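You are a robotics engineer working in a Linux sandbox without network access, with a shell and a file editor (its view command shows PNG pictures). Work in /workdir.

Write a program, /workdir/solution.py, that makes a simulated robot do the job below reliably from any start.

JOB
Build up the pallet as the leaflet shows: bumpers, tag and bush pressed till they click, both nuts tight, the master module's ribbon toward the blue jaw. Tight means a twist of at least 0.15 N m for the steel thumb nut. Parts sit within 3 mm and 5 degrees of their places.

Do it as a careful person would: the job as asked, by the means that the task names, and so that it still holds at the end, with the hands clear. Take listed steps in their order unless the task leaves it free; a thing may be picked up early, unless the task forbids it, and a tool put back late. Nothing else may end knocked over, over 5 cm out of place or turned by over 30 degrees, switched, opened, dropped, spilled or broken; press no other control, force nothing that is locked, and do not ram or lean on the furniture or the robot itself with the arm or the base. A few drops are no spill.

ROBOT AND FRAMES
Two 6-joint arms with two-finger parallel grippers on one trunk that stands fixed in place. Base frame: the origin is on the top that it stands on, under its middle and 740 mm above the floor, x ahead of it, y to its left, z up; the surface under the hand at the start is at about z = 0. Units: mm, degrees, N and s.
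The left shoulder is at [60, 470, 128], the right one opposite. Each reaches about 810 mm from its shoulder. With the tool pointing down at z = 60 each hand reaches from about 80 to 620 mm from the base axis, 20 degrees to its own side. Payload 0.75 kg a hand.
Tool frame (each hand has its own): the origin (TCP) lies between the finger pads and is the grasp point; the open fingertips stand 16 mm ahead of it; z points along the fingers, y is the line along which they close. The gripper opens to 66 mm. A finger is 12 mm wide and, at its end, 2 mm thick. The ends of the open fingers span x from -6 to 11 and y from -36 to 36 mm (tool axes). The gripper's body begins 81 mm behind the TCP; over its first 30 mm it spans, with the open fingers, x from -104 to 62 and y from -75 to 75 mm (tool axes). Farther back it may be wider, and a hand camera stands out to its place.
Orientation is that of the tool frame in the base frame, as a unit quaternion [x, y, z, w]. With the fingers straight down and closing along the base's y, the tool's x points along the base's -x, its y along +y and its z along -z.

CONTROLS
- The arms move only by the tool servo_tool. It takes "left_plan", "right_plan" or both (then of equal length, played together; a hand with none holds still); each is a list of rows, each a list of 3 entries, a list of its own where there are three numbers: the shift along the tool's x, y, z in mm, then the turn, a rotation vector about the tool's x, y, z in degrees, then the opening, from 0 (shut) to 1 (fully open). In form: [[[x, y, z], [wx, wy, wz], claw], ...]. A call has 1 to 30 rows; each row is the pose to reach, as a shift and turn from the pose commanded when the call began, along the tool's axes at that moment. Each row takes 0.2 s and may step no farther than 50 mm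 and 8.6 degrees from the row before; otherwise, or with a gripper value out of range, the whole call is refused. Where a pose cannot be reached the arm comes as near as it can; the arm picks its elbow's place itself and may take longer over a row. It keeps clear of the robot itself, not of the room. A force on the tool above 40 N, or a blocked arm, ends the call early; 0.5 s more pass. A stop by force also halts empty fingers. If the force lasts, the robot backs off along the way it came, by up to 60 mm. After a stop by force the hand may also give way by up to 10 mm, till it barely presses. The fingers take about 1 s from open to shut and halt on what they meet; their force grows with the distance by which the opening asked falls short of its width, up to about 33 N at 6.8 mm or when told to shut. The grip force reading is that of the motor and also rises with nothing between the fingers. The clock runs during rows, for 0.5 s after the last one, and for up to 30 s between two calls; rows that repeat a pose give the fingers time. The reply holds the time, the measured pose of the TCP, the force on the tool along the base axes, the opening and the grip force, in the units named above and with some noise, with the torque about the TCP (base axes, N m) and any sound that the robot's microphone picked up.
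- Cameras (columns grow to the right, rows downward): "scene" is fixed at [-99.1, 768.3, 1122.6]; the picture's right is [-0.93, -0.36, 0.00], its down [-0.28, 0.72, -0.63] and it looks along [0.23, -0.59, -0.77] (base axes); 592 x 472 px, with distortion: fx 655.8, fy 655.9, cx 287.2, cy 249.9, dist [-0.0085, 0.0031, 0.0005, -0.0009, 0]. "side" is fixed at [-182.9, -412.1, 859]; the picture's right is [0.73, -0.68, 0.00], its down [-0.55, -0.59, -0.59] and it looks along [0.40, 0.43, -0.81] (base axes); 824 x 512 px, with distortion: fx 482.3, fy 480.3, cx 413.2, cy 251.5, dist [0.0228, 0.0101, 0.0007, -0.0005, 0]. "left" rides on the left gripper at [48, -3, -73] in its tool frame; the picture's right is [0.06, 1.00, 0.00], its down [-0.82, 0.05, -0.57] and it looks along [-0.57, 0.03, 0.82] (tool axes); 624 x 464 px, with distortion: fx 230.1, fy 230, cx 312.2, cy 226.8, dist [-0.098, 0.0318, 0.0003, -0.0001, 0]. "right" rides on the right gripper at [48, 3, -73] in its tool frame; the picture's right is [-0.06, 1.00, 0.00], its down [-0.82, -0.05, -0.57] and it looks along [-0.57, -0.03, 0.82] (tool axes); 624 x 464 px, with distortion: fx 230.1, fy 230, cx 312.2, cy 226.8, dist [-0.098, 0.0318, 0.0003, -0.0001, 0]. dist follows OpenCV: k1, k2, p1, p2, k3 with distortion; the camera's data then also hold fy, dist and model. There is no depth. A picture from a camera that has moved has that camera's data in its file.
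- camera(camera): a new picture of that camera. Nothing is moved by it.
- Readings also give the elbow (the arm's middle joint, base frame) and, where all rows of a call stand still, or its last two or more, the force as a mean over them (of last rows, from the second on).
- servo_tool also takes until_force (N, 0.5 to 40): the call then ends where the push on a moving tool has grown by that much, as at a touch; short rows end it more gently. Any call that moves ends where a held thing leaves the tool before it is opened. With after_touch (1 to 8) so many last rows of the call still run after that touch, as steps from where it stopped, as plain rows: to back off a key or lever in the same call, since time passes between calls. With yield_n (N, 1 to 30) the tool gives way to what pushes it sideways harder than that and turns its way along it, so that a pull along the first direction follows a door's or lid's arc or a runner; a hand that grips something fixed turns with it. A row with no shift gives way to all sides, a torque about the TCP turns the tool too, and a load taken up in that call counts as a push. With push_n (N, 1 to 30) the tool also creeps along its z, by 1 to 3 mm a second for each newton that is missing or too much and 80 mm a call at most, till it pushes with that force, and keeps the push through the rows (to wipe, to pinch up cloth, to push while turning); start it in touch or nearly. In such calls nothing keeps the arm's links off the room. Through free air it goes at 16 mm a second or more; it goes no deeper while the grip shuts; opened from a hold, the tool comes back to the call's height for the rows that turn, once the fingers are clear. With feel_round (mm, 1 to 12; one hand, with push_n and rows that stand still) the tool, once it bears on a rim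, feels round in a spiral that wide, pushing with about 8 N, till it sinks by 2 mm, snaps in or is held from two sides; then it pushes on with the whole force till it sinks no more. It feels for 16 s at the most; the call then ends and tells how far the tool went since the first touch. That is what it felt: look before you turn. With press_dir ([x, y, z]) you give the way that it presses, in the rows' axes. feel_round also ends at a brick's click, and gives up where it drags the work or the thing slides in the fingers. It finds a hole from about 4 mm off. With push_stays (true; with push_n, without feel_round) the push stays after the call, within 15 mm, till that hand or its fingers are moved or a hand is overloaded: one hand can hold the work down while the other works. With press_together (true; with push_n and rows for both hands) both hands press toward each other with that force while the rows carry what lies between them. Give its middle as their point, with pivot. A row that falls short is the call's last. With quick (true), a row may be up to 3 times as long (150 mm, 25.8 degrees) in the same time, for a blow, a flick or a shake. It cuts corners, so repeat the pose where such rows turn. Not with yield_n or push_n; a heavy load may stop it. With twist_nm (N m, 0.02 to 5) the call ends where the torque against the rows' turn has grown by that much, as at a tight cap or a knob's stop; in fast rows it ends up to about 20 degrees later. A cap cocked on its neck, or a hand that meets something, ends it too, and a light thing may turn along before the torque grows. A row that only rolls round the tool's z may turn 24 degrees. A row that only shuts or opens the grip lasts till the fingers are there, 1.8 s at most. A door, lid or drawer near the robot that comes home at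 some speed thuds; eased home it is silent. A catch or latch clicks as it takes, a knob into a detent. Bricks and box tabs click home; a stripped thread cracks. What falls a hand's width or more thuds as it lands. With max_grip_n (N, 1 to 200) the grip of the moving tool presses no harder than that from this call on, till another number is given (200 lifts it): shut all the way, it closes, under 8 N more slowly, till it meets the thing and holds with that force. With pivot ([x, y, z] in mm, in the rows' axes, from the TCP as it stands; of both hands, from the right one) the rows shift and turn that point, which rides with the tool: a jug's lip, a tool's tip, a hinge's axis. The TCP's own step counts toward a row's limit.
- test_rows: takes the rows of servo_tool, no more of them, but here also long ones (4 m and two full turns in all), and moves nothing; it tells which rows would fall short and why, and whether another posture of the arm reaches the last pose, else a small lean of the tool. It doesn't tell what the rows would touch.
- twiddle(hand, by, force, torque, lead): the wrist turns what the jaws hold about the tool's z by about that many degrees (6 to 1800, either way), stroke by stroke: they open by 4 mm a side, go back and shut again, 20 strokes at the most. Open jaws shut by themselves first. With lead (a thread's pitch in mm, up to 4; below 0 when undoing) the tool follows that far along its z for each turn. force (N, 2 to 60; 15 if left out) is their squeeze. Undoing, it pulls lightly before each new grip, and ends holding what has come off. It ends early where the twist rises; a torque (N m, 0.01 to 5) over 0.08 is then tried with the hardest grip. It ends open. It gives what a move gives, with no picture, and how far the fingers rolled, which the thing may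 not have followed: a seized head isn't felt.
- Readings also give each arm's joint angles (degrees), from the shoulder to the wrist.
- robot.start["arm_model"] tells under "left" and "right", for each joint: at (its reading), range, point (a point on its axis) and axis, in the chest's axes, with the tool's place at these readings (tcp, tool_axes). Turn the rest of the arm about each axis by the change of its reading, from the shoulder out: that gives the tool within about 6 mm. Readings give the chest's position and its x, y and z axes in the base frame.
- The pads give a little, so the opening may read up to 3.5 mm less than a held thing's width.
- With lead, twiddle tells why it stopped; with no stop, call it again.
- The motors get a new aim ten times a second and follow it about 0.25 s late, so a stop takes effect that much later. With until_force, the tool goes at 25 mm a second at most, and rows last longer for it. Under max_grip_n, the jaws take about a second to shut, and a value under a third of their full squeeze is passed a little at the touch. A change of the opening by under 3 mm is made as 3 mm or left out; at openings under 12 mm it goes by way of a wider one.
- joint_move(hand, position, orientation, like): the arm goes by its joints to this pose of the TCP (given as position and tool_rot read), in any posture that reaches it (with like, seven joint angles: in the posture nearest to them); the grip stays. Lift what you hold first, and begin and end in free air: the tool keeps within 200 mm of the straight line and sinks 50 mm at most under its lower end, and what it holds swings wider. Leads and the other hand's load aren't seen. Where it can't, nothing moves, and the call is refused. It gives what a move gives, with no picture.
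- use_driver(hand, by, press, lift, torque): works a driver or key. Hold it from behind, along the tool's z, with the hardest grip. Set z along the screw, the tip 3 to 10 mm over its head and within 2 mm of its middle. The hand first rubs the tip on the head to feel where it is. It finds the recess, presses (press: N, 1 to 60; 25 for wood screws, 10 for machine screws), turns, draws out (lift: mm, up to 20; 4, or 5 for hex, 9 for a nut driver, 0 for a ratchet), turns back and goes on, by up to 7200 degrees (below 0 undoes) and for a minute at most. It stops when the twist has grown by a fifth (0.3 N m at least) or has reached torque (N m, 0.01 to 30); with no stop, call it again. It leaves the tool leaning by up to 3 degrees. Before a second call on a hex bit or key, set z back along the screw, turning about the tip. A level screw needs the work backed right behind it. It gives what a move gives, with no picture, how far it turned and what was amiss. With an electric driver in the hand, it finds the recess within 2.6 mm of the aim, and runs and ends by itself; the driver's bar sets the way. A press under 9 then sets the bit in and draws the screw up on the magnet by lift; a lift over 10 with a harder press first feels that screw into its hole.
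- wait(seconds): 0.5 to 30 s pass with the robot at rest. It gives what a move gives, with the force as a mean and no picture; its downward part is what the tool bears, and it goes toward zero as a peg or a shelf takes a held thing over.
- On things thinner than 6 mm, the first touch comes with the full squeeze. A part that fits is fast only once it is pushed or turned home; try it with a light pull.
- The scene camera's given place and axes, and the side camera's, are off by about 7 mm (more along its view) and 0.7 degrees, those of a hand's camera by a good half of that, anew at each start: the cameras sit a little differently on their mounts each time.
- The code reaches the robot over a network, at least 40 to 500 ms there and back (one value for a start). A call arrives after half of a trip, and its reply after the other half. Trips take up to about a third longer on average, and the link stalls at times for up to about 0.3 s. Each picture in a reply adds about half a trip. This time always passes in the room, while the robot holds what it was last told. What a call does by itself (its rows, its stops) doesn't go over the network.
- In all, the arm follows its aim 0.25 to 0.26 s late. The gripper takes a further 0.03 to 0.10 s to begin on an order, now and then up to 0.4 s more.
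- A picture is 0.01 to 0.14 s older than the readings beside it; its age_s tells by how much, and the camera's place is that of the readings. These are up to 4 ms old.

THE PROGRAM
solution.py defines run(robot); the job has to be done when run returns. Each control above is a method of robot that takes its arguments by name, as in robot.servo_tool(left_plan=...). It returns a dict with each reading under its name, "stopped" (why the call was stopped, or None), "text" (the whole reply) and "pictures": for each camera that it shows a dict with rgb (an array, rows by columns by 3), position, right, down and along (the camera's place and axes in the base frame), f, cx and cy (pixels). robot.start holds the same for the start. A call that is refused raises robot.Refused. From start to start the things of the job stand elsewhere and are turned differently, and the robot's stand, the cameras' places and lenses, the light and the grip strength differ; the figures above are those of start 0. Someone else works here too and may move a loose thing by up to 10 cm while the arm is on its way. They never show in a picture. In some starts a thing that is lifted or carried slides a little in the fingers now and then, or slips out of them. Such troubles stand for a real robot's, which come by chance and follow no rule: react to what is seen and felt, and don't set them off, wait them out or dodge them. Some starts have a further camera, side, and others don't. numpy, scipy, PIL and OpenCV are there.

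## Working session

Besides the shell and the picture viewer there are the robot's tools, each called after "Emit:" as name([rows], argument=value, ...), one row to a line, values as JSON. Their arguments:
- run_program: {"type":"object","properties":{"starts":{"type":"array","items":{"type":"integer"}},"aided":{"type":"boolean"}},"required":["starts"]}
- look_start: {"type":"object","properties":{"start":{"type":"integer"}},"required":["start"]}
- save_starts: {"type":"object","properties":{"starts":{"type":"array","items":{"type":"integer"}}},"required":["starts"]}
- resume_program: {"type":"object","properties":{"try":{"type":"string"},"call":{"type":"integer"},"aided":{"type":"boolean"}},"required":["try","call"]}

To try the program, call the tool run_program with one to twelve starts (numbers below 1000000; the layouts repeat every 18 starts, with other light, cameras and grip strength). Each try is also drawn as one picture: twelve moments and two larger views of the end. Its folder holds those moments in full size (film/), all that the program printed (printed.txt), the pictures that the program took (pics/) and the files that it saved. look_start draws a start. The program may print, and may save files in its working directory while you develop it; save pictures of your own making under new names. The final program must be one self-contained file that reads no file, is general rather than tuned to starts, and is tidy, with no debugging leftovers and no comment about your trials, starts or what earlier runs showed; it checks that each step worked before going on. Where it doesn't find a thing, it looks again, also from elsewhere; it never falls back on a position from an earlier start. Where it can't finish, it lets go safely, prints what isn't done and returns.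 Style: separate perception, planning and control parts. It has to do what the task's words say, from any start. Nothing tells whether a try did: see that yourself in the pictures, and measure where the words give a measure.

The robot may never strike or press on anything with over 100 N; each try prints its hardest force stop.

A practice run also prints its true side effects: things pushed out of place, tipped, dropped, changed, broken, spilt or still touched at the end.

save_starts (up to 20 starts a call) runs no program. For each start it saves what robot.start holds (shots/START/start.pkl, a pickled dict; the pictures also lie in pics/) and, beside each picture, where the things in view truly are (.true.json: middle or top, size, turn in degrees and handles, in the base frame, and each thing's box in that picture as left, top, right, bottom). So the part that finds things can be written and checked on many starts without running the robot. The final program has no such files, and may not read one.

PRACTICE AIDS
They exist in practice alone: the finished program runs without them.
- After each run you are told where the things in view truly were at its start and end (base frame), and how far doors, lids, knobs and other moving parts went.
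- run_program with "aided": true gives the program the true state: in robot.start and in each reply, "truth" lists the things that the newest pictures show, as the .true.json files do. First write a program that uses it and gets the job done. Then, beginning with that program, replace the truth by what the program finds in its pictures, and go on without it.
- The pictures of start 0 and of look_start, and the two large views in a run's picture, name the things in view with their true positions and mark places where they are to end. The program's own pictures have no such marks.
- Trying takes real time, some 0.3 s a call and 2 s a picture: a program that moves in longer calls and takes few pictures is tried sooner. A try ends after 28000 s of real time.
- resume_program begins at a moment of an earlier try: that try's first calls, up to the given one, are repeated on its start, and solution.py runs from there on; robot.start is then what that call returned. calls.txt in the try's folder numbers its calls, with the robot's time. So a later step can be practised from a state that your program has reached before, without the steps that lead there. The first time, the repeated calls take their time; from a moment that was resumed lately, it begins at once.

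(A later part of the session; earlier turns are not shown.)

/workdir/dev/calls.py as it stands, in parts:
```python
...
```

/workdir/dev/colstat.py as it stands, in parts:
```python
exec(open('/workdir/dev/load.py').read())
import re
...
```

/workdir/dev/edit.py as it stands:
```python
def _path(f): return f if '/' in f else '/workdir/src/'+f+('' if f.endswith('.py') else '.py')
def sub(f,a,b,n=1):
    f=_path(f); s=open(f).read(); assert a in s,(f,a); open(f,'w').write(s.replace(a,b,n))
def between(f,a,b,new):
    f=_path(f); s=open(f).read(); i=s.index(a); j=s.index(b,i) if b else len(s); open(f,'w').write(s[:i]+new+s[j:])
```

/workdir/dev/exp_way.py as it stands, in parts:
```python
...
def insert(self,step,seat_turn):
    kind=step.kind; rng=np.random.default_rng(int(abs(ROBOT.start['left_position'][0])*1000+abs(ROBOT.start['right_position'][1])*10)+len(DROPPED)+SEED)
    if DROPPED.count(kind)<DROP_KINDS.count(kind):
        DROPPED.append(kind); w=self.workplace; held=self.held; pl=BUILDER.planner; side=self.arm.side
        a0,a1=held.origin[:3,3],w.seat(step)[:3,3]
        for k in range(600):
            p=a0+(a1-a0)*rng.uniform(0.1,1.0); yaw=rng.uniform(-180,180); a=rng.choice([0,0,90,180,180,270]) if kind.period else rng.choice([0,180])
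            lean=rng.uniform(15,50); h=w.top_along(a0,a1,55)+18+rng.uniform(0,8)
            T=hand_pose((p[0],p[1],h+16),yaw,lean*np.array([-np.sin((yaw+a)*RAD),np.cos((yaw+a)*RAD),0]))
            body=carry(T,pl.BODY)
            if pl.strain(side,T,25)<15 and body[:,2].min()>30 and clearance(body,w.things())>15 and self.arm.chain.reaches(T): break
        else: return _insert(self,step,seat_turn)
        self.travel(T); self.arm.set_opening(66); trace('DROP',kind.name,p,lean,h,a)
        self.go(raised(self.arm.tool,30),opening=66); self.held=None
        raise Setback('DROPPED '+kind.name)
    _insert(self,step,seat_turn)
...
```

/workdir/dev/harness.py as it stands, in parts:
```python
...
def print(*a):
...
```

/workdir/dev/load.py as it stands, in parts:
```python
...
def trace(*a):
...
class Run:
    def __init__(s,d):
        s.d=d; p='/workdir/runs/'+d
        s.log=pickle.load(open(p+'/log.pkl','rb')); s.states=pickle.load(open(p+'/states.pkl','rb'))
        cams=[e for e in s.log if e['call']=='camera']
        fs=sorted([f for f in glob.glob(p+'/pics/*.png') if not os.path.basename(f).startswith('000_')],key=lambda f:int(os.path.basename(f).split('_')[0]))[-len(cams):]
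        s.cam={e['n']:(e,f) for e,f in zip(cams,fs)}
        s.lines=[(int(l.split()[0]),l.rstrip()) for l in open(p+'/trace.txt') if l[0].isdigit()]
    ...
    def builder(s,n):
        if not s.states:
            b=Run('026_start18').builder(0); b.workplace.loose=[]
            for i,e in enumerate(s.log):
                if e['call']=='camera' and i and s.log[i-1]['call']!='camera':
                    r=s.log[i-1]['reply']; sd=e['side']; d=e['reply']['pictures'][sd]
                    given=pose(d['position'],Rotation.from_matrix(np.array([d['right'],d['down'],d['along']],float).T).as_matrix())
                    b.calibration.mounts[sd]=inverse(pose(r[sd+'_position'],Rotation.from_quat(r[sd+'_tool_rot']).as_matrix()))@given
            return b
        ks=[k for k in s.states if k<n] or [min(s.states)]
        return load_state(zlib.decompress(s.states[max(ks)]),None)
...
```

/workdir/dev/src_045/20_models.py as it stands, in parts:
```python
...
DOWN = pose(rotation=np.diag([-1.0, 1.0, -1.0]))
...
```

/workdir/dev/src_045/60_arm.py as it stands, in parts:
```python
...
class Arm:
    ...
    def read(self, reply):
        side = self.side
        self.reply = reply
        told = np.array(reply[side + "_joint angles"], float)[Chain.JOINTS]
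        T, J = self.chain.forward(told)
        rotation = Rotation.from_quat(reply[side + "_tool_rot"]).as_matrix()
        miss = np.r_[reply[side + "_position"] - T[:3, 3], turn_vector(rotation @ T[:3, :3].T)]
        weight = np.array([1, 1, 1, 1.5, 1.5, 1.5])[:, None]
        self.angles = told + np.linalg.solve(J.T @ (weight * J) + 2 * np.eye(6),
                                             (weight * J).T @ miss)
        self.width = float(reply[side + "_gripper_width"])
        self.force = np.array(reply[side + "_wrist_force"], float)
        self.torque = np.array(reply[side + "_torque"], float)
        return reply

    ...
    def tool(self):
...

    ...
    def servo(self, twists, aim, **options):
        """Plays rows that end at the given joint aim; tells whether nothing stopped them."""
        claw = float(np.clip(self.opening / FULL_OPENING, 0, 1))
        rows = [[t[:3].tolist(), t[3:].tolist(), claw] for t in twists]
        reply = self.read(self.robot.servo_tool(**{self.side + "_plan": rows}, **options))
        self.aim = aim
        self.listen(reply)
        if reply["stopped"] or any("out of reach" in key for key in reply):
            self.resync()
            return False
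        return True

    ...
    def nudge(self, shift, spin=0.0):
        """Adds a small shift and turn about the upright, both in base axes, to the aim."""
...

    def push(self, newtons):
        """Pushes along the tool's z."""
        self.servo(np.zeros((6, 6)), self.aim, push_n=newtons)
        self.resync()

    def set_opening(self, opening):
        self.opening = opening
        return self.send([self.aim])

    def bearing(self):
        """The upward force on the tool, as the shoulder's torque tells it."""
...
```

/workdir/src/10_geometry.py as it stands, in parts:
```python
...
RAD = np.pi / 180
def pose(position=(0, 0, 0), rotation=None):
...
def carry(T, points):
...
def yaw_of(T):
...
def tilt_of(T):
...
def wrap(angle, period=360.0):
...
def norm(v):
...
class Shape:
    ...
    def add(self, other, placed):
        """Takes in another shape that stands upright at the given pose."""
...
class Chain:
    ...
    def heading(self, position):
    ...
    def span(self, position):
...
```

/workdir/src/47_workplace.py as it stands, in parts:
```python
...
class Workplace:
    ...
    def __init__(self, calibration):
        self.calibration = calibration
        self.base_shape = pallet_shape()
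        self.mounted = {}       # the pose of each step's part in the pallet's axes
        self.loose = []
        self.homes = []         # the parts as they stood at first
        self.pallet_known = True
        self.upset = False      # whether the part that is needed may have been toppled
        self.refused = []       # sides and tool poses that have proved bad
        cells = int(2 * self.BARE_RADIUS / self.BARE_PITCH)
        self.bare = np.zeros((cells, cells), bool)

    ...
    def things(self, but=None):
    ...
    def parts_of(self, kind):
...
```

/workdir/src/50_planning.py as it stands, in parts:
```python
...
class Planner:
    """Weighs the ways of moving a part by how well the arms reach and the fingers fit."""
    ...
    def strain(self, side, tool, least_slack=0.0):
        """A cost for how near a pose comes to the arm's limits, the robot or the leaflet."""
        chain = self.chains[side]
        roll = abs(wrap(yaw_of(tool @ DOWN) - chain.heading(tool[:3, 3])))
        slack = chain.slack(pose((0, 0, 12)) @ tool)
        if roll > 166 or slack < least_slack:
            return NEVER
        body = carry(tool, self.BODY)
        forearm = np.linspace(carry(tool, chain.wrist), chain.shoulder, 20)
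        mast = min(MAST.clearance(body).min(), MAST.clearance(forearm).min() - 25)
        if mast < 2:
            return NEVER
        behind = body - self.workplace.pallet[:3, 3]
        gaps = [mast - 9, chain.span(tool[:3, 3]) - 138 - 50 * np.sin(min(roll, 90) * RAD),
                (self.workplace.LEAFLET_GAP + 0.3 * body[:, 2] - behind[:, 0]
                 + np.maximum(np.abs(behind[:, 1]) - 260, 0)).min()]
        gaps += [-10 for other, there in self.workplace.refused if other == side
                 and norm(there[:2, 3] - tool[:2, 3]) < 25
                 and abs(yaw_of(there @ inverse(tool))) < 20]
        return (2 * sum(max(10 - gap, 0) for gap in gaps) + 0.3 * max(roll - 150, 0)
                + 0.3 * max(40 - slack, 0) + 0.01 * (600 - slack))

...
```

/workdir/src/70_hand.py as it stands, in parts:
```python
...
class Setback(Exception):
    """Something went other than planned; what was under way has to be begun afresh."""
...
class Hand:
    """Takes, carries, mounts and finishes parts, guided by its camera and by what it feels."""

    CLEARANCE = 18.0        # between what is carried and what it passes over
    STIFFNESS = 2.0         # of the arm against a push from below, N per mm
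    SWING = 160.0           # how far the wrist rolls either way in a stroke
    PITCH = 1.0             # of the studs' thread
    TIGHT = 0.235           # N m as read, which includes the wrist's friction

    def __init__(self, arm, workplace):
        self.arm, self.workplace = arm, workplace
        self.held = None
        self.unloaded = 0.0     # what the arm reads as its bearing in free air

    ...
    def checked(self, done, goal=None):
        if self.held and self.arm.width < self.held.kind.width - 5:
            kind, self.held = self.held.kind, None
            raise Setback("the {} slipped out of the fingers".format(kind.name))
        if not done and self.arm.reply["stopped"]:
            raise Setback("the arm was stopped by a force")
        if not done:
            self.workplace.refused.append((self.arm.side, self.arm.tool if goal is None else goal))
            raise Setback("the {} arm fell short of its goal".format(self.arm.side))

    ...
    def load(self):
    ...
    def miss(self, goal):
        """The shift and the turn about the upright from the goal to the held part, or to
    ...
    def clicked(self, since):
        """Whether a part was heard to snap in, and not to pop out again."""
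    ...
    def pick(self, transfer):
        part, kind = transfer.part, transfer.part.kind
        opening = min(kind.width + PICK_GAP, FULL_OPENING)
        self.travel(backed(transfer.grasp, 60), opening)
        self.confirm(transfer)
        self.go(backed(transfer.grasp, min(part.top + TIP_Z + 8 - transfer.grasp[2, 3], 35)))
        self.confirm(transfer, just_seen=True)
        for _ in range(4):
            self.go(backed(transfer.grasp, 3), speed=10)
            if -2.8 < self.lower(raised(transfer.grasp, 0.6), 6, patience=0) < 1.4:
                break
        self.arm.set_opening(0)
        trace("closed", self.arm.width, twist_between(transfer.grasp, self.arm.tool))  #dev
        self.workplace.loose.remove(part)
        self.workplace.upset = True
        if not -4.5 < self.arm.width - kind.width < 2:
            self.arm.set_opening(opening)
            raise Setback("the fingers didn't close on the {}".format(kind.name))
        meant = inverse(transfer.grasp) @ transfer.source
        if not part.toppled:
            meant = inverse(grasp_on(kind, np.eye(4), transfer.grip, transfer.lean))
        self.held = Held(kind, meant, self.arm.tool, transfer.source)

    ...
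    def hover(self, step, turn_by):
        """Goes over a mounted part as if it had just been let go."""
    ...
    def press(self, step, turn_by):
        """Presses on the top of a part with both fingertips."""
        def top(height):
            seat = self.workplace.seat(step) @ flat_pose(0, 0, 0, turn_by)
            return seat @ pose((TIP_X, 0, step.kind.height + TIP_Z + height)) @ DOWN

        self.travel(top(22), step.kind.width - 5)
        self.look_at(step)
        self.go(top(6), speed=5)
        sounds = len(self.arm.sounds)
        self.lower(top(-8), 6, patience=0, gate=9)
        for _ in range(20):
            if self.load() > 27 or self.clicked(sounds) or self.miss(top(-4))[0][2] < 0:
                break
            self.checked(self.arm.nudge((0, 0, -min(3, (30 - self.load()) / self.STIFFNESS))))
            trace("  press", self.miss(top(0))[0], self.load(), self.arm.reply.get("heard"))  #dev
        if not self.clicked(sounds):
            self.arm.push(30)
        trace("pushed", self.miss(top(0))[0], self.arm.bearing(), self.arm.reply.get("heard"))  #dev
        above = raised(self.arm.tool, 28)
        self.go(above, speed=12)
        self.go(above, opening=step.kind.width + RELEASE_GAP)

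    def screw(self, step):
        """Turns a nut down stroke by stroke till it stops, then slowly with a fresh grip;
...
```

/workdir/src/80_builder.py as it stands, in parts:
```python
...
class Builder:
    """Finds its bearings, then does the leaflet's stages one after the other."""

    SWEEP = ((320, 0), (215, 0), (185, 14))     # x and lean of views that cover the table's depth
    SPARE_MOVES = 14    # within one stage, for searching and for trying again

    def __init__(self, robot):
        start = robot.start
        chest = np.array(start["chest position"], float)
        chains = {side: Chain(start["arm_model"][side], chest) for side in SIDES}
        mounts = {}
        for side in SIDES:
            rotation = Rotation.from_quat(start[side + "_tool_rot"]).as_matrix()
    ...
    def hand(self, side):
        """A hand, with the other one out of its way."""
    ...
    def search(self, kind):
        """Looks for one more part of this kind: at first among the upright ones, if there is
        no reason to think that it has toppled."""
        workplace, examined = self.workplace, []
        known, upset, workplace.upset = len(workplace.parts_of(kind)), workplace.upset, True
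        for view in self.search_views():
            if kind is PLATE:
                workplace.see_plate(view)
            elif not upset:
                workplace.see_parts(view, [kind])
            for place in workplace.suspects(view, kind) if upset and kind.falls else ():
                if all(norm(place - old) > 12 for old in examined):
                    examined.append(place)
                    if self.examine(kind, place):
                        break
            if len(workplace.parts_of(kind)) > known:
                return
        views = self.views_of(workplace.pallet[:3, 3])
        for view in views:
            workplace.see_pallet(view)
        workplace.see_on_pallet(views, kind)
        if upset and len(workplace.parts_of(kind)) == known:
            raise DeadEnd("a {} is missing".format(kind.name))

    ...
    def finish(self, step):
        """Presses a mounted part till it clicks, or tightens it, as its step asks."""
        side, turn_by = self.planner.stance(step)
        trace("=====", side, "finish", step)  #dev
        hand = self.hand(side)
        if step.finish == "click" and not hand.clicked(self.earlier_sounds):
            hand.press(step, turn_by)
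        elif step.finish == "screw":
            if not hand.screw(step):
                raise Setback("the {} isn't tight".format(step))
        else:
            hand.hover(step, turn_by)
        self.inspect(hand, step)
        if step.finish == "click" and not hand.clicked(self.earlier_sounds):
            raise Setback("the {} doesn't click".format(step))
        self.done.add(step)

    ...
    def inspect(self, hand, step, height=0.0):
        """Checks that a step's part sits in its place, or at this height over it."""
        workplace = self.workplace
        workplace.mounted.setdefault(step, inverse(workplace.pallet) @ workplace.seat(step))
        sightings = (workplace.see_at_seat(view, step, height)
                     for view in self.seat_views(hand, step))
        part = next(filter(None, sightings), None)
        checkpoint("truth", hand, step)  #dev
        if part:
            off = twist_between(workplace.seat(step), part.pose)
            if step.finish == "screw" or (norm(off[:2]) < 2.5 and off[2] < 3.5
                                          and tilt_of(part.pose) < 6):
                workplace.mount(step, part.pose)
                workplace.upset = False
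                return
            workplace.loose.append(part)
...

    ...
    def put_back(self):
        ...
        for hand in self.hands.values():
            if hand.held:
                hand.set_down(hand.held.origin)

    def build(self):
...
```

View /tmp/a.png

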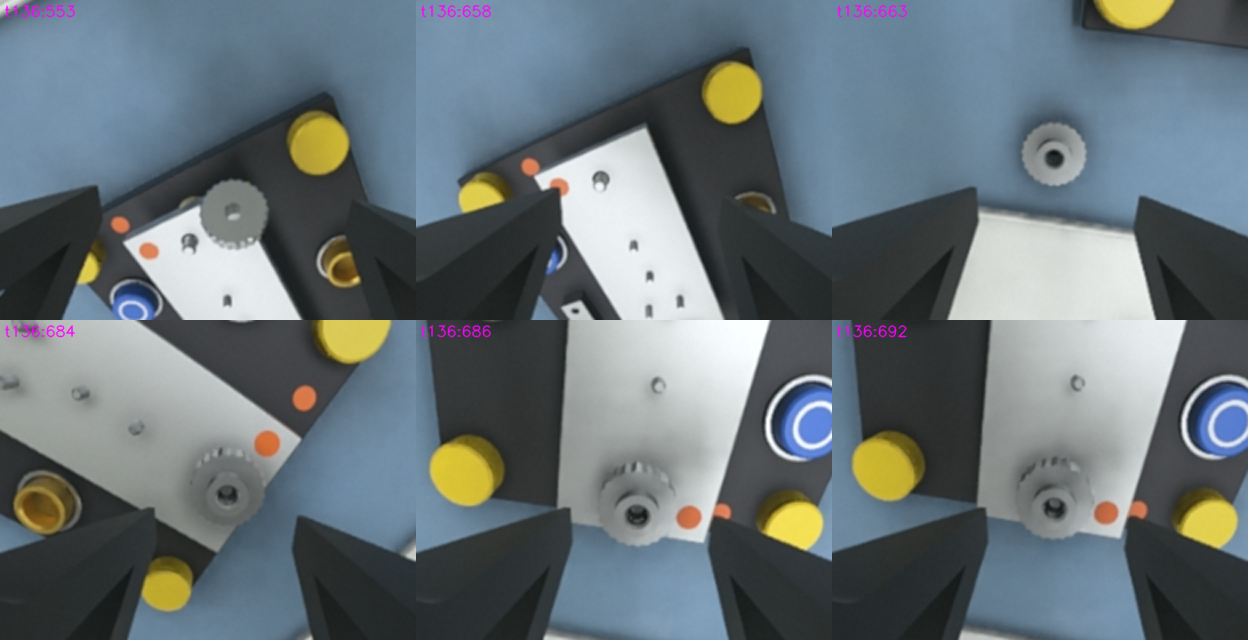

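```bash
cd /workdir; cat > /tmp/v3.py <<'E'
exec(open('/workdir/dev/load.py').read())
b=Run('047_start138').builder(500)
rows=[];oks=[]
for d in sorted(glob.glob('/workdir/runs/04[0-7]_start*'))+sorted(glob.glob('/workdir/runs/03[4-9]_start*')):
    if not os.path.exists(d+'/log.pkl'): continue
    try: log=pickle.load(open(d+'/log.pkl','rb'))
    except Exception: continue
    for e in log:
        r=e.get('reply') or {}
        if e['call']!='servo_tool': continue
        for s in ('left','right'):
            if s+'_position' not in r or not any(k.startswith(s) for k in e.get('args',{s:1})): continue
            T=pose(r[s+'_position'],Rotation.from_quat(r[s+'_tool_rot']).as_matrix()); ch=b.planner.chains[s]
            bad=any(s in k and 'out of reach' in k and 'body' in str(r[k]) for k in r)
            if ch.span(T[:3,3])>330 or T[2,3]>200: continue
            body=carry(T,Planner.BODY); dist=np.linalg.norm(body[:,:2]-ch.shoulder[:2],axis=1); k=dist.argmin()
            wr=carry(T,ch.wrist)
            row=(d[-12:],e['n'],s,round(ch.span(T[:3,3])),round(T[2,3]),'lean',round(tilt_of(T@DOWN)),'roll',round(wrap(yaw_of(T@DOWN)-ch.heading(T[:3,3]))),'body',round(dist[k]),round(body[k,2]),'wrist',round(ch.span(wr)),round(wr[2]),r[s+'_joint angles'])
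            (rows if bad else oks).append(row)
for r in rows: print(*r)
print('ok'); oks=[o for o in oks if o[6]>15]; oks.sort(key=lambda o:o[10])
last=None
for r in oks[:300]:
    if r[0]!=last: print(*r)
    last=r[0]
E
OMP_NUM_THREADS=1 timeout 500 python3 /tmp/v3.py | head -60
```

```text
046_start130 1826 right 205 40 lean 44 roll 81 body 122 117 wrist 218 184 [-31.4, -2.5, 0.0, 147.6, 44.4, 64.6, -149.2]
046_start130 1846 right 197 28 lean 44 roll 78 body 115 98 wrist 210 171 [-28.4, -0.6, 0.0, 149.7, 45.5, 62.2, -150.7]
047_start135 623 right 205 30 lean 31 roll 132 body 79 48 wrist 162 201 [76.8, -16.4, 0.0, 157.0, -46.6, 45.0, -66.6]
047_start138 446 right 204 45 lean 43 roll 63 body 105 68 wrist 180 192 [-9.8, -10.7, 0.0, 154.4, 51.1, 58.9, -139.9]
047_start138 485 right 206 43 lean 44 roll -60 body 106 59 wrist 189 185 [74.6, -7.5, 0.0, 153.2, -51.5, 60.2, 138.6]
047_start138 555 left 208 48 lean 43 roll 64 body 108 68 wrist 179 195 [73.3, -11.8, 0.0, 154.5, -51.9, 58.2, 141.0]
047_start138 592 left 201 40 lean 41 roll -63 body 105 69 wrist 186 191 [-13.2, -9.4, 0.0, 153.4, 48.3, 58.5, -136.9]
ok
/036_start36 455 left 118 113 lean 17 roll 45 body 37 214 wrist 168 304 [2.9, -32.7, 0.0, 143.9, 7.7, 84.2, 30.5]
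047_start134 928 left 125 112 lean 16 roll 39 body 47 213 wrist 173 304 [5.6, -31.4, 0.0, 143.1, 5.7, 83.0, 28.9]
/036_start36 411 left 119 153 lean 17 roll 19 body 62 248 wrist 169 344 [3.3, -35.3, 0.0, 137.4, 7.4, 93.2, 6.1]
045_start126 266 left 121 154 lean 17 roll 20 body 63 249 wrist 170 345 [3.2, -35.0, 0.0, 137.1, 7.9, 93.3, 6.1]
/034_start37 18 left 143 171 lean 16 roll 36 body 65 264 wrist 184 363 [19.8, -32.8, 0.0, 132.3, 9.6, 93.5, 21.8]
/038_start37 18 left 143 171 lean 16 roll 36 body 65 264 wrist 184 363 [20.0, -32.8, 0.0, 132.3, 9.3, 93.4, 22.2]
/038_start55 18 left 144 171 lean 16 roll 36 body 65 264 wrist 184 364 [19.9, -32.7, 0.0, 132.2, 9.4, 93.4, 21.9]
/041_start73 18 left 144 173 lean 16 roll 35 body 67 265 wrist 184 365 [18.9, -32.7, 0.0, 131.8, 9.6, 93.7, 20.9]
045_start127 18 left 144 172 lean 16 roll 35 body 67 265 wrist 185 364 [19.7, -32.4, 0.0, 132.0, 9.3, 93.7, 21.7]
047_start134 884 left 124 153 lean 16 roll 13 body 69 248 wrist 173 345 [5.1, -34.4, 0.0, 136.7, 5.4, 92.4, 3.9]
/040_start62 18 left 141 172 lean 16 roll 30 body 70 266 wrist 185 364 [20.3, -32.6, 0.0, 131.9, 8.5, 94.3, 17.9]
/041_start80 18 left 141 171 lean 16 roll 31 body 70 266 wrist 185 363 [20.8, -32.4, 0.0, 132.0, 8.4, 94.1, 18.9]
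/034_start44 18 left 141 173 lean 16 roll 31 body 70 268 wrist 186 365 [20.9, -32.3, 0.0, 131.6, 8.4, 94.8, 18.9]
047_start134 18 left 141 172 lean 16 roll 31 body 71 267 wrist 186 364 [20.2, -32.3, 0.0, 131.8, 8.4, 94.5, 18.2]
/034_start42 18 left 136 170 lean 16 roll 26 body 71 270 wrist 187 363 [22.8, -32.1, 0.0, 131.9, 4.2, 95.3, 20.0]
046_start132 18 left 136 170 lean 16 roll 27 body 72 270 wrist 187 363 [22.9, -32.0, 0.0, 131.8, 4.2, 95.3, 20.2]
/040_start60 18 left 137 169 lean 16 roll 26 body 73 268 wrist 188 361 [22.6, -31.8, 0.0, 131.9, 4.3, 94.9, 19.7]
047_start135 624 right 202 71 lean 31 roll 133 body 76 93 wrist 164 243 [76.6, -25.5, 0.0, 152.7, -37.8, 55.7, -80.0]
/038_start56 38 right 170 172 lean 16 roll -44 body 85 272 wrist 214 364 [35.1, -26.3, 0.0, 127.7, 7.8, 92.2, 34.0]
047_start135 625 right 203 81 lean 27 roll -70 body 88 144 wrist 166 260 [13.4, -27.7, 0.0, 150.3, 31.8, 56.4, 26.5]
047_start133 855 right 227 49 lean 30 roll 132 body 93 64 wrist 168 221 [71.0, -20.2, 0.0, 154.2, -44.0, 42.5, -75.6]
047_start134 605 left 193 94 lean 32 roll 60 body 96 134 wrist 178 264 [31.2, -25.5, 0.0, 147.8, -34.3, 66.8, 108.8]
047_start138 671 left 241 57 lean 35 roll -136 body 100 60 wrist 169 220 [69.2, -19.7, 0.0, 154.2, -51.5, 41.8, -71.7]
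047_start134 611 left 199 22 lean 31 roll 60 body 101 62 wrist 181 193 [28.8, -10.7, 0.0, 154.2, -43.1, 48.9, 123.8]
047_start138 669 left 242 24 lean 35 roll -136 body 101 27 wrist 170 188 [69.4, -11.5, 0.0, 156.6, -62.3, 35.4, -58.1]
047_start133 583 right 233 78 lean 43 roll 47 body 106 86 wrist 170 224 [6.2, -20.2, 0.0, 153.7, 55.7, 55.0, -119.1]
047_start138 481 right 206 101 lean 44 roll -60 body 106 118 wrist 190 244 [73.5, -19.6, 0.0, 148.1, -45.2, 71.6, 123.6]
047_start133 586 right 234 38 lean 43 roll 47 body 107 45 wrist 171 183 [6.4, -10.3, 0.0, 156.8, 64.9, 48.5, -133.7]
047_start138 553 left 208 53 lean 43 roll 64 body 107 74 wrist 178 201 [73.3, -13.3, 0.0, 154.3, -51.2, 59.2, 139.2]
047_start133 588 right 235 33 lean 43 roll 47 body 108 41 wrist 172 179 [6.1, -8.6, 0.0, 156.8, 66.1, 48.1, -135.7]
047_start135 645 right 229 76 lean 43 roll -50 body 109 89 wrist 187 223 [55.2, -16.5, 0.0, 150.7, -51.5, 59.7, 119.2]
047_start138 552 left 209 101 lean 43 roll 64 body 109 119 wrist 177 247 [73.2, -23.0, 0.0, 150.0, -46.6, 68.2, 128.2]
046_start130 1847 right 190 63 lean 45 roll 76 body 110 135 wrist 209 205 [-28.0, -8.6, 0.0, 148.2, 41.4, 70.5, -142.3]
046_start132 1232 left 196 78 lean 45 roll 68 body 110 120 wrist 203 218 [81.9, -12.4, 0.0, 148.2, -43.3, 72.2, 133.6]
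047_start133 616 right 236 37 lean 41 roll 47 body 110 48 wrist 174 188 [7.8, -10.7, 0.0, 155.9, 62.4, 46.9, -130.0]
046_start130 1834 right 190 70 lean 44 roll 91 body 111 182 wrist 232 213 [-37.7, -6.1, 0.0, 143.1, 36.1, 75.5, -147.3]
046_start132 952 left 186 106 lean 32 roll 95 body 111 189 wrist 206 276 [-7.5, -21.0, 0.0, 141.8, 29.4, 76.2, 52.8]
047_start133 614 right 238 51 lean 40 roll 46 body 111 64 wrist 174 204 [10.6, -14.9, 0.0, 154.8, 58.4, 47.4, -122.1]
047_start135 634 right 214 81 lean 35 roll -120 body 111 103 wrist 188 245 [13.0, -20.4, 0.0, 148.4, 40.3, 61.0, 65.4]
047_start138 480 right 224 100 lean 39 roll -15 body 111 170 wrist 208 256 [78.3, -17.7, 0.0, 143.6, -41.5, 68.0, 69.2]
/038_start54 18 left 203 176 lean 19 roll 60 body 111 274 wrist 235 365 [42.4, -22.2, 0.0, 124.5, 15.7, 89.6, 43.1]
/041_start72 18 left 204 177 lean 19 roll 60 body 112 274 wrist 236 365 [42.5, -22.0, 0.0, 124.2, 15.4, 89.7, 43.3]
046_start130 1828 right 190 70 lean 44 roll 90 body 112 182 wrist 232 214 [-38.0, -6.2, 0.0, 143.1, 36.2, 75.4, -146.9]
046_start132 973 left 189 76 lean 44 roll -81 body 112 156 wrist 217 219 [2.5, -9.8, 0.0, 145.5, 38.5, 74.5, -141.3]
/034_start36 18 left 204 176 lean 20 roll 60 body 112 274 wrist 236 365 [42.2, -22.1, 0.0, 124.3, 15.7, 89.6, 42.9]
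046_start130 1822 right 191 72 lean 44 roll 90 body 113 184 wrist 231 216 [-38.1, -6.8, 0.0, 143.1, 36.4, 75.5, -146.2]
046_start132 972 left 191 64 lean 44 roll -81 body 113 153 wrist 218 207 [2.5, -7.2, 0.0, 146.1, 39.2, 72.1, -143.7]
047_start135 626 right 204 83 lean 33 roll -111 body 113 132 wrist 189 250 [4.5, -20.8, 0.0, 147.6, 37.1, 64.4, 59.3]
/042_start81 38 right 206 172 lean 17 roll -54 body 114 269 wrist 240 364 [43.3, -21.2, 0.0, 123.7, 12.2, 88.8, 40.7]
045_start126 18 left 204 176 lean 20 roll 60 body 114 274 wrist 238 364 [42.5, -21.6, 0.0, 124.1, 15.6, 89.8, 43.5]
046_start132 961 left 194 74 lean 32 roll 104 body 114 138 wrist 198 242 [1.2, -17.6, 0.0, 146.8, 34.0, 66.1, 54.4]
047_start133 613 right 240 82 lean 41 roll 47 body 114 94 wrist 177 234 [9.7, -20.7, 0.0, 151.4, 52.5, 53.6, -113.3]
```

```bash
cd /workdir; cat > /tmp/v4.py <<'E'
exec(open('/workdir/dev/load.py').read())
seen=set()
for d in sorted(glob.glob('/workdir/runs/0[2-4]*_start*')):
    if not os.path.exists(d+'/log.pkl') or not os.path.exists(d+'/trace.txt'): continue
    txt=open(d+'/trace.txt').read()
    if 'slipped' not in txt: continue
    log=pickle.load(open(d+'/log.pkl','rb')); byn={e['n']:e for e in log}
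    for l in txt.splitlines():
        if 'slipped' in l and l[0].isdigit():
            n=int(l.split()[0]); name=l.split('the ')[-2].split(' slipped')[0]
            key=(d.split('_')[-1],name)
            if key in seen or n not in byn: continue
            seen.add(key)
            r=byn[n]['reply']; st=str(r.get('stopped'))
            side='left' if 'left hand' in st else 'right' if 'right hand' in st else None
            if not side: side=min(('left','right'),key=lambda s:r[s+'_gripper_width'])
            # calls since closing
            closed=max([int(x.split()[0]) for x in txt.splitlines() if ' closed ' in x and int(x.split()[0])<=n] or [n])
            p0=byn[closed]['reply'][side+'_position']; p=r[side+'_position']
            after=[e for e in log if e['n']>n and e['call']=='camera'][:6]
            tr=[t for e in after for t in things(e['reply']) if t['name']==name]
            tr.sort(key=lambda t:norm(np.array(t['centre'][:2])-p[:2]))
            print(d[-12:],name[-6:],'calls',n-closed,'dt',round(r['time']-byn[closed]['reply']['time'],1),'dist',round(norm(np.array(p[:2])-p0[:2])),'z',round(p[2]),st[11:17],[(t['centre'],t['tilt']) for t in tr[:1]],'DONE' if 'built up' in txt else 'not')
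E
OMP_NUM_THREADS=1 timeout 550 python3 /tmp/v4.py
```

```text
/024_start12 mb nut calls 1 dt 2.3 dist 1 z 92 row 5  [([259.0, -309.0, 12.0], 0)] DONE
/024_start16  plate calls 1 dt 2.1 dist 2 z 90 row 5  [([244.0, 202.0, 13.0], 0)] DONE
/026_start20 mb nut calls 2 dt 5.1 dist 41 z 87 row 11 [([356.0, 1.0, 13.0], 90)] not
/026_start27  plate calls 1 dt 2.4 dist 2 z 89 row 5  [([331.0, 248.0, 13.0], 0)] DONE
/028_start29 mb nut calls 2 dt 3.0 dist 1 z 78 row 1  [] not
/031_start22 mb nut calls 4 dt 6.9 dist 37 z 71  [([272.0, -392.0, 14.0], 37)] DONE
/031_start25 mb nut calls 4 dt 6.9 dist 36 z 66  [([309.0, 305.0, 12.0], 0)] DONE
/031_start30 mb nut calls 4 dt 7.8 dist 216 z 100  [([196.0, -179.0, 13.0], 90)] DONE
/031_start31 mb nut calls 4 dt 6.4 dist 178 z 97  [([245.0, -90.0, 14.0], 122)] not
/031_start33  plate calls 2 dt 4.4 dist 138 z 88 row 7  [([252.0, -91.0, 40.0], 48)] not
/031_start34 mb nut calls 4 dt 6.4 dist 45 z 60  [([276.0, -246.0, 12.0], 0)] DONE
/034_start46  plate calls 2 dt 3.9 dist 154 z 91 row 6  [([304.0, 261.0, 15.0], 2)] DONE
/036_start36  plate calls 5 dt 8.9 dist 262 z 104  [([295.0, 108.0, 34.0], 24)] not
/038_start37  plate calls 1 dt 2.2 dist 0 z 90 row 5  [([350.0, 343.0, 13.0], 0)] DONE
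/038_start51 module calls 2 dt 8.2 dist 356 z 102  [([273.0, -95.0, 69.0], 0)] not
/040_start65 e bush calls 1 dt 2.2 dist 1 z 68 row 4  [([210.0, -157.0, 11.0], 0)] DONE
045_start125 e bush calls 1 dt 2.5 dist 5 z 72 row 4  [([201.0, -202.0, 11.0], 0)] not
045_start125 mb nut calls 1 dt 2.7 dist 3 z 95 row 5  [([148.0, -263.0, 12.0], 180)] not
045_start126 e bush calls 2 dt 4.3 dist 208 z 89 row 8  [([247.0, -95.0, 7.0], 180)] not
045_start127 module calls 3 dt 9.6 dist 330 z 47  [([158.0, 47.0, 17.0], 90)] not
046_start130 mb nut calls 2 dt 3.2 dist 95 z 113 row 4  [([270.0, -64.0, 49.0], 0)] not
046_start131  plate calls 2 dt 5.1 dist 319 z 93 row 11 [([222.0, 4.0, 29.0], 146)] not
046_start131 mb nut calls 1 dt 2.2 dist 0 z 90 row 5  [([272.0, 322.0, 12.0], 0)] not
```

```bash
cd /workdir; awk '$1>=135 && $1<=185' runs/045_start125/trace.txt | cut -c1-150; OMP_NUM_THREADS=1 python3 dev/calls.py 045_start125 140 175 | cut -c1-120
```

```text
135   low [-0.4 0.0 9.9 -0.1] 4.94 5.21 
136   press [-0.4 0.1 1.7] 8.62 None
137   press [-0.3 0.5 1.5] 11.88 None
138   press [-0.1 0.9 0.8] 12.11 None
139   press [-0.1 1.0 0.5] 18.44 None
140   press [0.0 1.1 0.4] 23.78 None
141   press [-0.0 1.1 0.3] 22.94 None
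142   press [0.1 1.2 0.3] 26.80 None
143   press [0.3 1.0 0.2] 28.89 None
144 pushed [0.4 1.2 0.1] 35.95 None
145 PRINT Trying again: the corner bumper at (66, 66) doesn't click
145 STATE
145 ===== right finish corner bumper at (66, 66)
149   low [0.3 2.3 13.6 0.1] 0.00 -40.34 
150   low [-0.9 1.2 9.6 0.2] 5.51 -41.68 
151   press [-0.8 1.2 1.6] 8.69 None
152   press [-0.8 1.2 1.6] 11.60 None
153   press [-0.8 1.2 1.4] 14.20 None
154   press [-0.7 1.1 1.4] 15.69 None
155   press [-0.6 0.8 0.4] 17.10 snap
155 pushed [-0.6 0.8 0.4] 19.63 snap
157 at seat ((0.92 54 [-0.1 -0.2 -0.1 -0.2 0.5 -0.0]) (0.91 54 [-0.2 -0.3 -0.1 -0.6 0.7 0.0]))
157 TRUTH [0.2 0.8] (14.00 28.00) 0 -68.00
157 STATE
157 ===== right (relay [158.0 48.0]) [145.5 -335.5 0.7] 18.51
159 again corner bumper 0.82 67 [0.8 1.2 1.0 0.5 -0.1 -0.0]
161 again corner bumper 0.78 95 [-0.4 -0.4 0.7 -0.3 -0.3 0.0]
162   low [0.7 2.0 0.1 -0.1] 0.00 -23.67 
163 closed 23.10 [-1.7 0.6 0.3 -0.1 -0.0 0.2]
167 held (0.76 0.76) 91 [-2.0 0.1 0.3 -0.1 -1.7 -0.0]
168   low [-2.3 -3.6 2.7 0.4] 0.00 -37.59 
169   low [-2.5 -3.0 -2.3 0.4] 1.31 -40.30 
169   low [-2.5 -3.0 15.7 0.4] 1.31 -40.30 
170   low [-1.2 1.5 16.0 0.1] 2.48 -38.42 
171   low [-0.9 2.0 15.9 -0.0] 2.16 -37.17 
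172   low [-1.1 2.3 15.6 -0.0] 7.67 -35.92 
175 STATE
175 ===== left corner bumper at (-66, -66) [156.9 50.3 0.6] 9.75
180 again corner bumper 0.80 70 [1.2 -0.0 -0.9 -0.3 0.9 0.0]
182 again corner bumper 0.71 98 [-0.3 -0.4 0.4 0.3 0.0 -0.0]
183   low [0.6 0.3 3.2 0.1] 0.00 6.38 
184   low [0.4 0.7 0.8 0.1] -1.13 6.46 
185   low [-0.2 0.0 -0.3 -0.2] 0.11 6.80 
140 1 [-0.0 -0.1 3.0] 0.29  at [0.0 0.0 0.0] bear 26 F [-5.6 -10.3 23.3] w 21.0  
141 1 [-0.0 -0.1 3.0] 0.29  at [-0.0 -0.0 -0.1] bear 25 F [-5.2 -10.9 22.4] w 21.0  
142 1 [-0.0 -0.1 3.0] 0.29  at [0.1 0.1 -0.1] bear 29 F [-6.7 -10.8 26.1] w 21.0  
143 1 [-0.0 -0.1 1.6] 0.29  at [0.3 -0.1 -0.2] bear 31 F [-5.7 -9.2 28.6] w 21.0  
144 6 [0.0 0.0 0.0] 0.29 {'push_n': 30} at [0.4 0.1 -0.3] bear 36 F [-6.2 -12.1 33.0] w 21.0  
145 5 [0.5 2.6 -44.1] 0.53  at [-0.8 -0.6 -6.4] bear -4 F [-0.2 -2.0 -4.7] w 35.1  
146 3 [0.2 1.2 -36.1] 0.53  at [-1.2 -0.2 28.5] bear -5 F [-1.6 -1.6 -5.4] w 35.1  
147 5 [-3.1 -5.5 35.3] 0.29  at [0.5 -0.0 19.7] bear 3 F [-1.2 -0.2 2.4] w 18.9  
149 5 [3.1 -1.3 14.6] 0.29  at [0.0 1.6 5.3] bear 3 F [0.8 3.5 3.3] w 18.9  
150 1 [-4.2 -0.1 2.6] 0.29  at [-1.2 0.5 1.3] bear 8 F [4.7 9.2 10.3] w 18.9  
151 1 [0.1 0.1 3.0] 0.29  at [-1.1 0.5 1.3] bear 11 F [1.7 3.1 12.0] w 18.9  
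152 1 [0.1 0.1 3.0] 0.29  at [-1.1 0.5 1.3] bear 14 F [2.1 3.9 15.1] w 18.9  
153 1 [0.0 0.1 3.0] 0.29  at [-1.1 0.5 1.1] bear 17 F [0.5 2.2 17.2] w 18.9  
154 1 [0.0 0.1 3.0] 0.29  at [-1.0 0.5 1.1] bear 18 F [-2.4 -1.8 17.6] w 18.9  
155 1 [0.0 0.0 3.0] 0.29  at [-0.9 0.2 0.1] bear 20 F [-3.0 -2.6 18.8] w 19.1 snap 
156 5 [-0.2 -0.0 -68.5] 0.53  at [-1.8 -5.1 30.4] bear -5 F [0.1 -0.4 -4.6] w 35.3  
158 20 [-168.5 -322.9 0.9] 0.61  at [-192.1 -308.9 33.4] bear -6 F [3.0 5.0 -0.8] w 40.1  
160 4 [-0.6 0.1 43.6] 0.61  at [-192.0 -308.4 -7.6] bear 3 F [1.2 1.2 4.3] w 40.1  
162 4 [3.7 -1.0 13.8] 0.61  at [-194.8 -312.7 -22.2] bear 3 F [-0.1 2.7 4.2] w 40.1  
163 1 [0.0 0.0 0.0] 0.00  at [-194.7 -313.1 -23.2] bear 8 F [-0.3 0.4 8.3] w 23.1  
164 4 [1.4 -0.1 -52.8] 0.00  at [-196.6 -317.9 22.8] bear -6 F [-0.4 0.9 -5.5] w 23.7  
165 21 [-268.5 258.6 -8.7] 0.00  at [-184.5 56.9 43.3] bear 1 F [-3.0 -11.9 -2.3] w 23.1  
166 5 [0.5 3.1 42.7] 0.00  at [-181.7 62.6 5.5] bear 2 F [1.2 2.7 3.1] w 23.1  
168 5 [-2.5 -3.5 23.8] 0.00  at [-185.0 57.4 -19.6] bear 3 F [-0.3 2.5 3.7] w 23.1  
169 1 [1.8 3.8 2.5] 0.00  at [-185.2 58.0 -24.6] bear 5 F [-1.6 -11.6 2.5] w 23.1  
170 1 [1.2 3.7 1.8] 0.00  at [-183.8 62.4 -24.3] bear 6 F [-2.9 -11.8 3.6] w 23.1  
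171 1 [-1.8 0.3 1.3] 0.00  at [-183.6 62.9 -24.4] bear 5 F [-2.9 -7.6 4.0] w 23.1  
172 1 [-2.2 -0.1 1.4] 0.00  at [-183.8 63.1 -24.7] bear 11 F [0.2 6.8 12.1] w 23.1  
173 1 [-0.0 -0.0 -2.1] 0.00  at [-183.7 63.1 -24.7] bear 7 F [-0.4 5.8 8.1] w 23.1  
174 1 [0.0 0.0 0.0] 0.53  at [-183.6 63.1 -24.7] bear 0 F [0.6 1.2 0.6] w 35.1  
175 5 [3.7 2.6 -61.6] 0.53  at [-179.5 60.2 12.1] bear -3 F [-1.6 -1.2 -3.8] w 35.1  
```

```bash
cd /workdir; python3 - <<'E'
import glob,re
loads=[];n=0
for f in sorted(glob.glob('runs/0[34]*_start*/trace.txt')):
    L=open(f).read().splitlines()
    for i,l in enumerate(L):
        if ' pushed ' in l:
            n+=1
            prev=L[i-1]
            if prev.split()[0]==l.split()[0]:
                if ' press ' in prev: loads.append(float(prev.split()[-2]) if 'snap' in prev.split()[-1] else -1)
            else: print(f[5:17],L[i-2][-32:],'|',prev[-32:],'|',l[-40:], '|', L[i+1][:70])
print(n,sorted(round(x) for x in loads))
E
```

```text
040_start63/  press [0.6 -0.5 0.2] 26.40 None |  press [0.6 -0.6 0.1] 29.58 None | 138 pushed [0.7 -0.8 -0.0] 35.72 None | 139 PRINT Trying again: the corner bumper at (-66, -66) doesn't click
045_start125   press [0.1 1.2 0.3] 26.80 None |   press [0.3 1.0 0.2] 28.89 None | 144 pushed [0.4 1.2 0.1] 35.95 None | 145 PRINT Trying again: the corner bumper at (66, 66) doesn't click
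045_start126   press [0.3 0.7 0.6] 25.81 None |   press [0.4 0.9 0.6] 29.38 None | 323 pushed [0.5 1.0 0.5] 34.62 None | 324 PRINT Trying again: the sleeve bush at (0, 58) doesn't click
045_start126 press [-0.6 -0.8 0.4] 26.39 None | press [-0.5 -0.7 0.4] 28.68 None | 338 pushed [-0.4 -0.6 0.4] 34.49 None | 339 REPLY servo_tool {'stopped': 'stopped in row 2 (right hand): the f
045_start126    press [1.5 5.4 5.2] 7.14 None |  press [-0.2 2.5 -4.4] 5.74 None | 357 pushed [-0.0 4.8 -5.9] 27.48 None | 358 PRINT Trying again: the sleeve bush at (0, 58) doesn't click
045_start126 [-0.8 -0.6 2.7 0.2] 3.67 -62.32  | [-0.1 1.3 2.8 -0.1] 4.99 -61.11  | 376 pushed [4.9 9.3 -5.5] 27.14 None | 377 PRINT Trying again: the sleeve bush at (0, 58) doesn't click
045_start126 [-1.3 -0.6 2.2 0.0] 3.76 -40.46  | [-0.7 0.3 2.3 -0.0] 4.72 -39.32  | 387 pushed [2.3 6.2 -5.7] 33.91 None | 388 PRINT Trying again: the sleeve bush at (0, 58) doesn't click
045_start126  [-0.0 0.8 1.2 0.3] 1.58 -43.69  | 0.3 -0.3 -2.3 -0.1] 4.93 -45.31  | 397 pushed [-0.2 -0.1 -13.5] 34.12 None | 398 PRINT Trying again: the sleeve bush at (0, 58) doesn't click
045_start126 [0.1 1.4 3.4 -0.0] -0.82 -12.52  | 0.6 -0.1 -1.5 -0.0] 1.32 -14.89  | 420 pushed [0.2 0.9 -10.3] 34.35 None | 421 PRINT Trying again: the sleeve bush at (0, 58) doesn't click
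045_start126 [-0.2 -2.1 1.2 0.0] 0.24 -44.76  | 0.5 -1.6 -1.7 -0.0] 1.12 -46.00  | 428 pushed [0.6 1.6 -13.6] 34.13 None | 429 REPLY servo_tool {'stopped': 'stopped in row 1 (right hand): the f
128 [7, 9, 12, 13, 13, 13, 14, 14, 15, 15, 15, 16, 16, 17, 17, 17, 17, 17, 17, 17, 17, 17, 18, 18, 18, 18, 19, 19, 19, 19, 19, 19, 20, 20, 20, 20, 20, 20, 20, 20, 20, 20, 21, 21, 21, 21, 21, 21, 21, 22, 22, 22, 22, 23, 23, 23, 23, 23, 23, 23, 23, 24, 24, 24, 24, 24, 24, 24, 24, 24, 24, 24, 25, 25, 25, 25, 25, 25, 25, 25, 25, 26, 26, 26, 26, 26, 26, 26, 26, 26, 26, 26, 26, 26, 26, 26, 26, 26, 26, 26, 27, 27, 27, 27, 27, 27, 27, 27, 28, 28, 28, 28, 28, 29, 29, 29, 30]
```

```bash
cd /workdir; cat > /tmp/e1.py <<'E'
exec(open('/workdir/dev/edit.py').read())
H='src/70_hand.py'; B='src/80_builder.py'; W='src/47_workplace.py'
between(H,'        for _ in range(20):\n            if self.load() > 27','        above = raised','''        for _ in range(20):
            spare = self.FIRMEST - norm(self.arm.force)
            if spare < 2 or self.clicked(sounds) or self.miss(top(-4))[0][2] < 0:
                break
            self.checked(self.arm.nudge((0, 0, -min(3, spare / self.STIFFNESS))))
            trace("  press", self.miss(top(0))[0], self.load(), self.arm.reply.get("heard"))  #dev
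        trace("pushed", self.miss(top(0))[0], self.arm.bearing(), self.arm.reply.get("heard"))  #dev
''')
sub(H,'''    SWING = 160.0 ''','''    FIRMEST = 35.0          # N as read, for pressing a part home
    SWING = 160.0 ''')
between('src/60_arm.py','    def push(self, newtons)','    def set_opening','')
sub(H,'''            kind, self.held = self.held.kind, None
            raise Setback("the {} slipped''','''            kind, self.held = self.held.kind, None
            self.workplace.upset.add(kind.name)
            raise Setback("the {} slipped''')
sub(H,'''        self.workplace.upset = True
        if not -4.5 < self.arm.width - kind.width < 2:
''','''        if not -4.5 < self.arm.width - kind.width < 2:
            self.workplace.upset.add(kind.name)
''')
sub(W,'self.upset = False      # whether the part that is needed may have been toppled','self.upset = set()      # the names of the kinds of which a part may have toppled')
sub(B,'''        known, upset, workplace.upset = len(workplace.parts_of(kind)), workplace.upset, True
''','''        known, upset = len(workplace.parts_of(kind)), kind.name in workplace.upset
''')
sub(B,'''        if upset and len(workplace.parts_of(kind)) == known:
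''','''        workplace.upset.add(kind.name)
        if upset and len(workplace.parts_of(kind)) == known:
''')
sub(B,'''                workplace.upset = False
''','')
sub(B,'''        workplace.upset = True
''','''        workplace.upset.add(step.kind.name)
''')
sub(B,'''        elif step.finish == "screw":
            if not hand.screw(step):
                raise Setback("the {} isn't tight".format(step))
        else:
            hand.hover(step, turn_by)
''','''        elif step.finish != "screw":
            hand.hover(step, turn_by)
        elif not hand.screw(step):
            self.inspect(hand, step, 3.0)
            raise Setback("the {} isn't tight".format(step))
''')
sub(B,'SPARE_MOVES = 14','SPARE_MOVES = 20')
sub('src/50_planning.py','''        gaps = [mast - 9, chain.span(tool[:3, 3]) - 138 - 50 * np.sin(min(roll, 90) * RAD),
''','''        least_span = 138 + 50 * np.sin(min(roll, 90) * RAD) + tilt_of(tool @ DOWN)
        gaps = [mast - 9, chain.span(tool[:3, 3]) - least_span,
''')
sub('dev/exp_way.py',"self.held=None\n","self.held=None; w.upset.add(kind.name)\n")
sub('dev/exp_falls.py',"self.held=None\n","self.held=None; w.upset.add(kind.name)\n")
E
python3 /tmp/e1.py; grep -n "upset" src/*.py; grep -n "resync" src/*.py
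```

```text
src/47_workplace.py:20:        self.upset = set()      # the names of the kinds of which a part may have toppled
src/70_hand.py:39:            self.workplace.upset.add(kind.name)
src/70_hand.py:148:            self.workplace.upset.add(kind.name)
src/80_builder.py:137:        known, upset = len(workplace.parts_of(kind)), kind.name in workplace.upset
src/80_builder.py:141:            elif not upset:
src/80_builder.py:143:            for place in workplace.suspects(view, kind) if upset and kind.falls else ():
src/80_builder.py:154:        workplace.upset.add(kind.name)
src/80_builder.py:155:        if upset and len(workplace.parts_of(kind)) == known:
src/80_builder.py:222:        workplace.upset.add(step.kind.name)
src/60_arm.py:78:    def resync(self):
src/60_arm.py:93:            self.resync()
```

```bash
cd /workdir; cat > /tmp/e1.py <<'E'
exec(open('/workdir/dev/edit.py').read())
sub('src/80_builder.py','''            if hand.held:
                hand.set_down''','''            if hand.held:
                self.workplace.upset.add(hand.held.kind.name)
                hand.set_down''')
E
python3 /tmp/e1.py; sed -i 's/^DROP_KINDS=.*/DROP_KINDS=[BUSH,NUT,NUT,MODULE]; SEED=0/' dev/exp_way.py; dev/build.sh dev/harness.py dev/exp_way.py
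```

```text
(no output)
```

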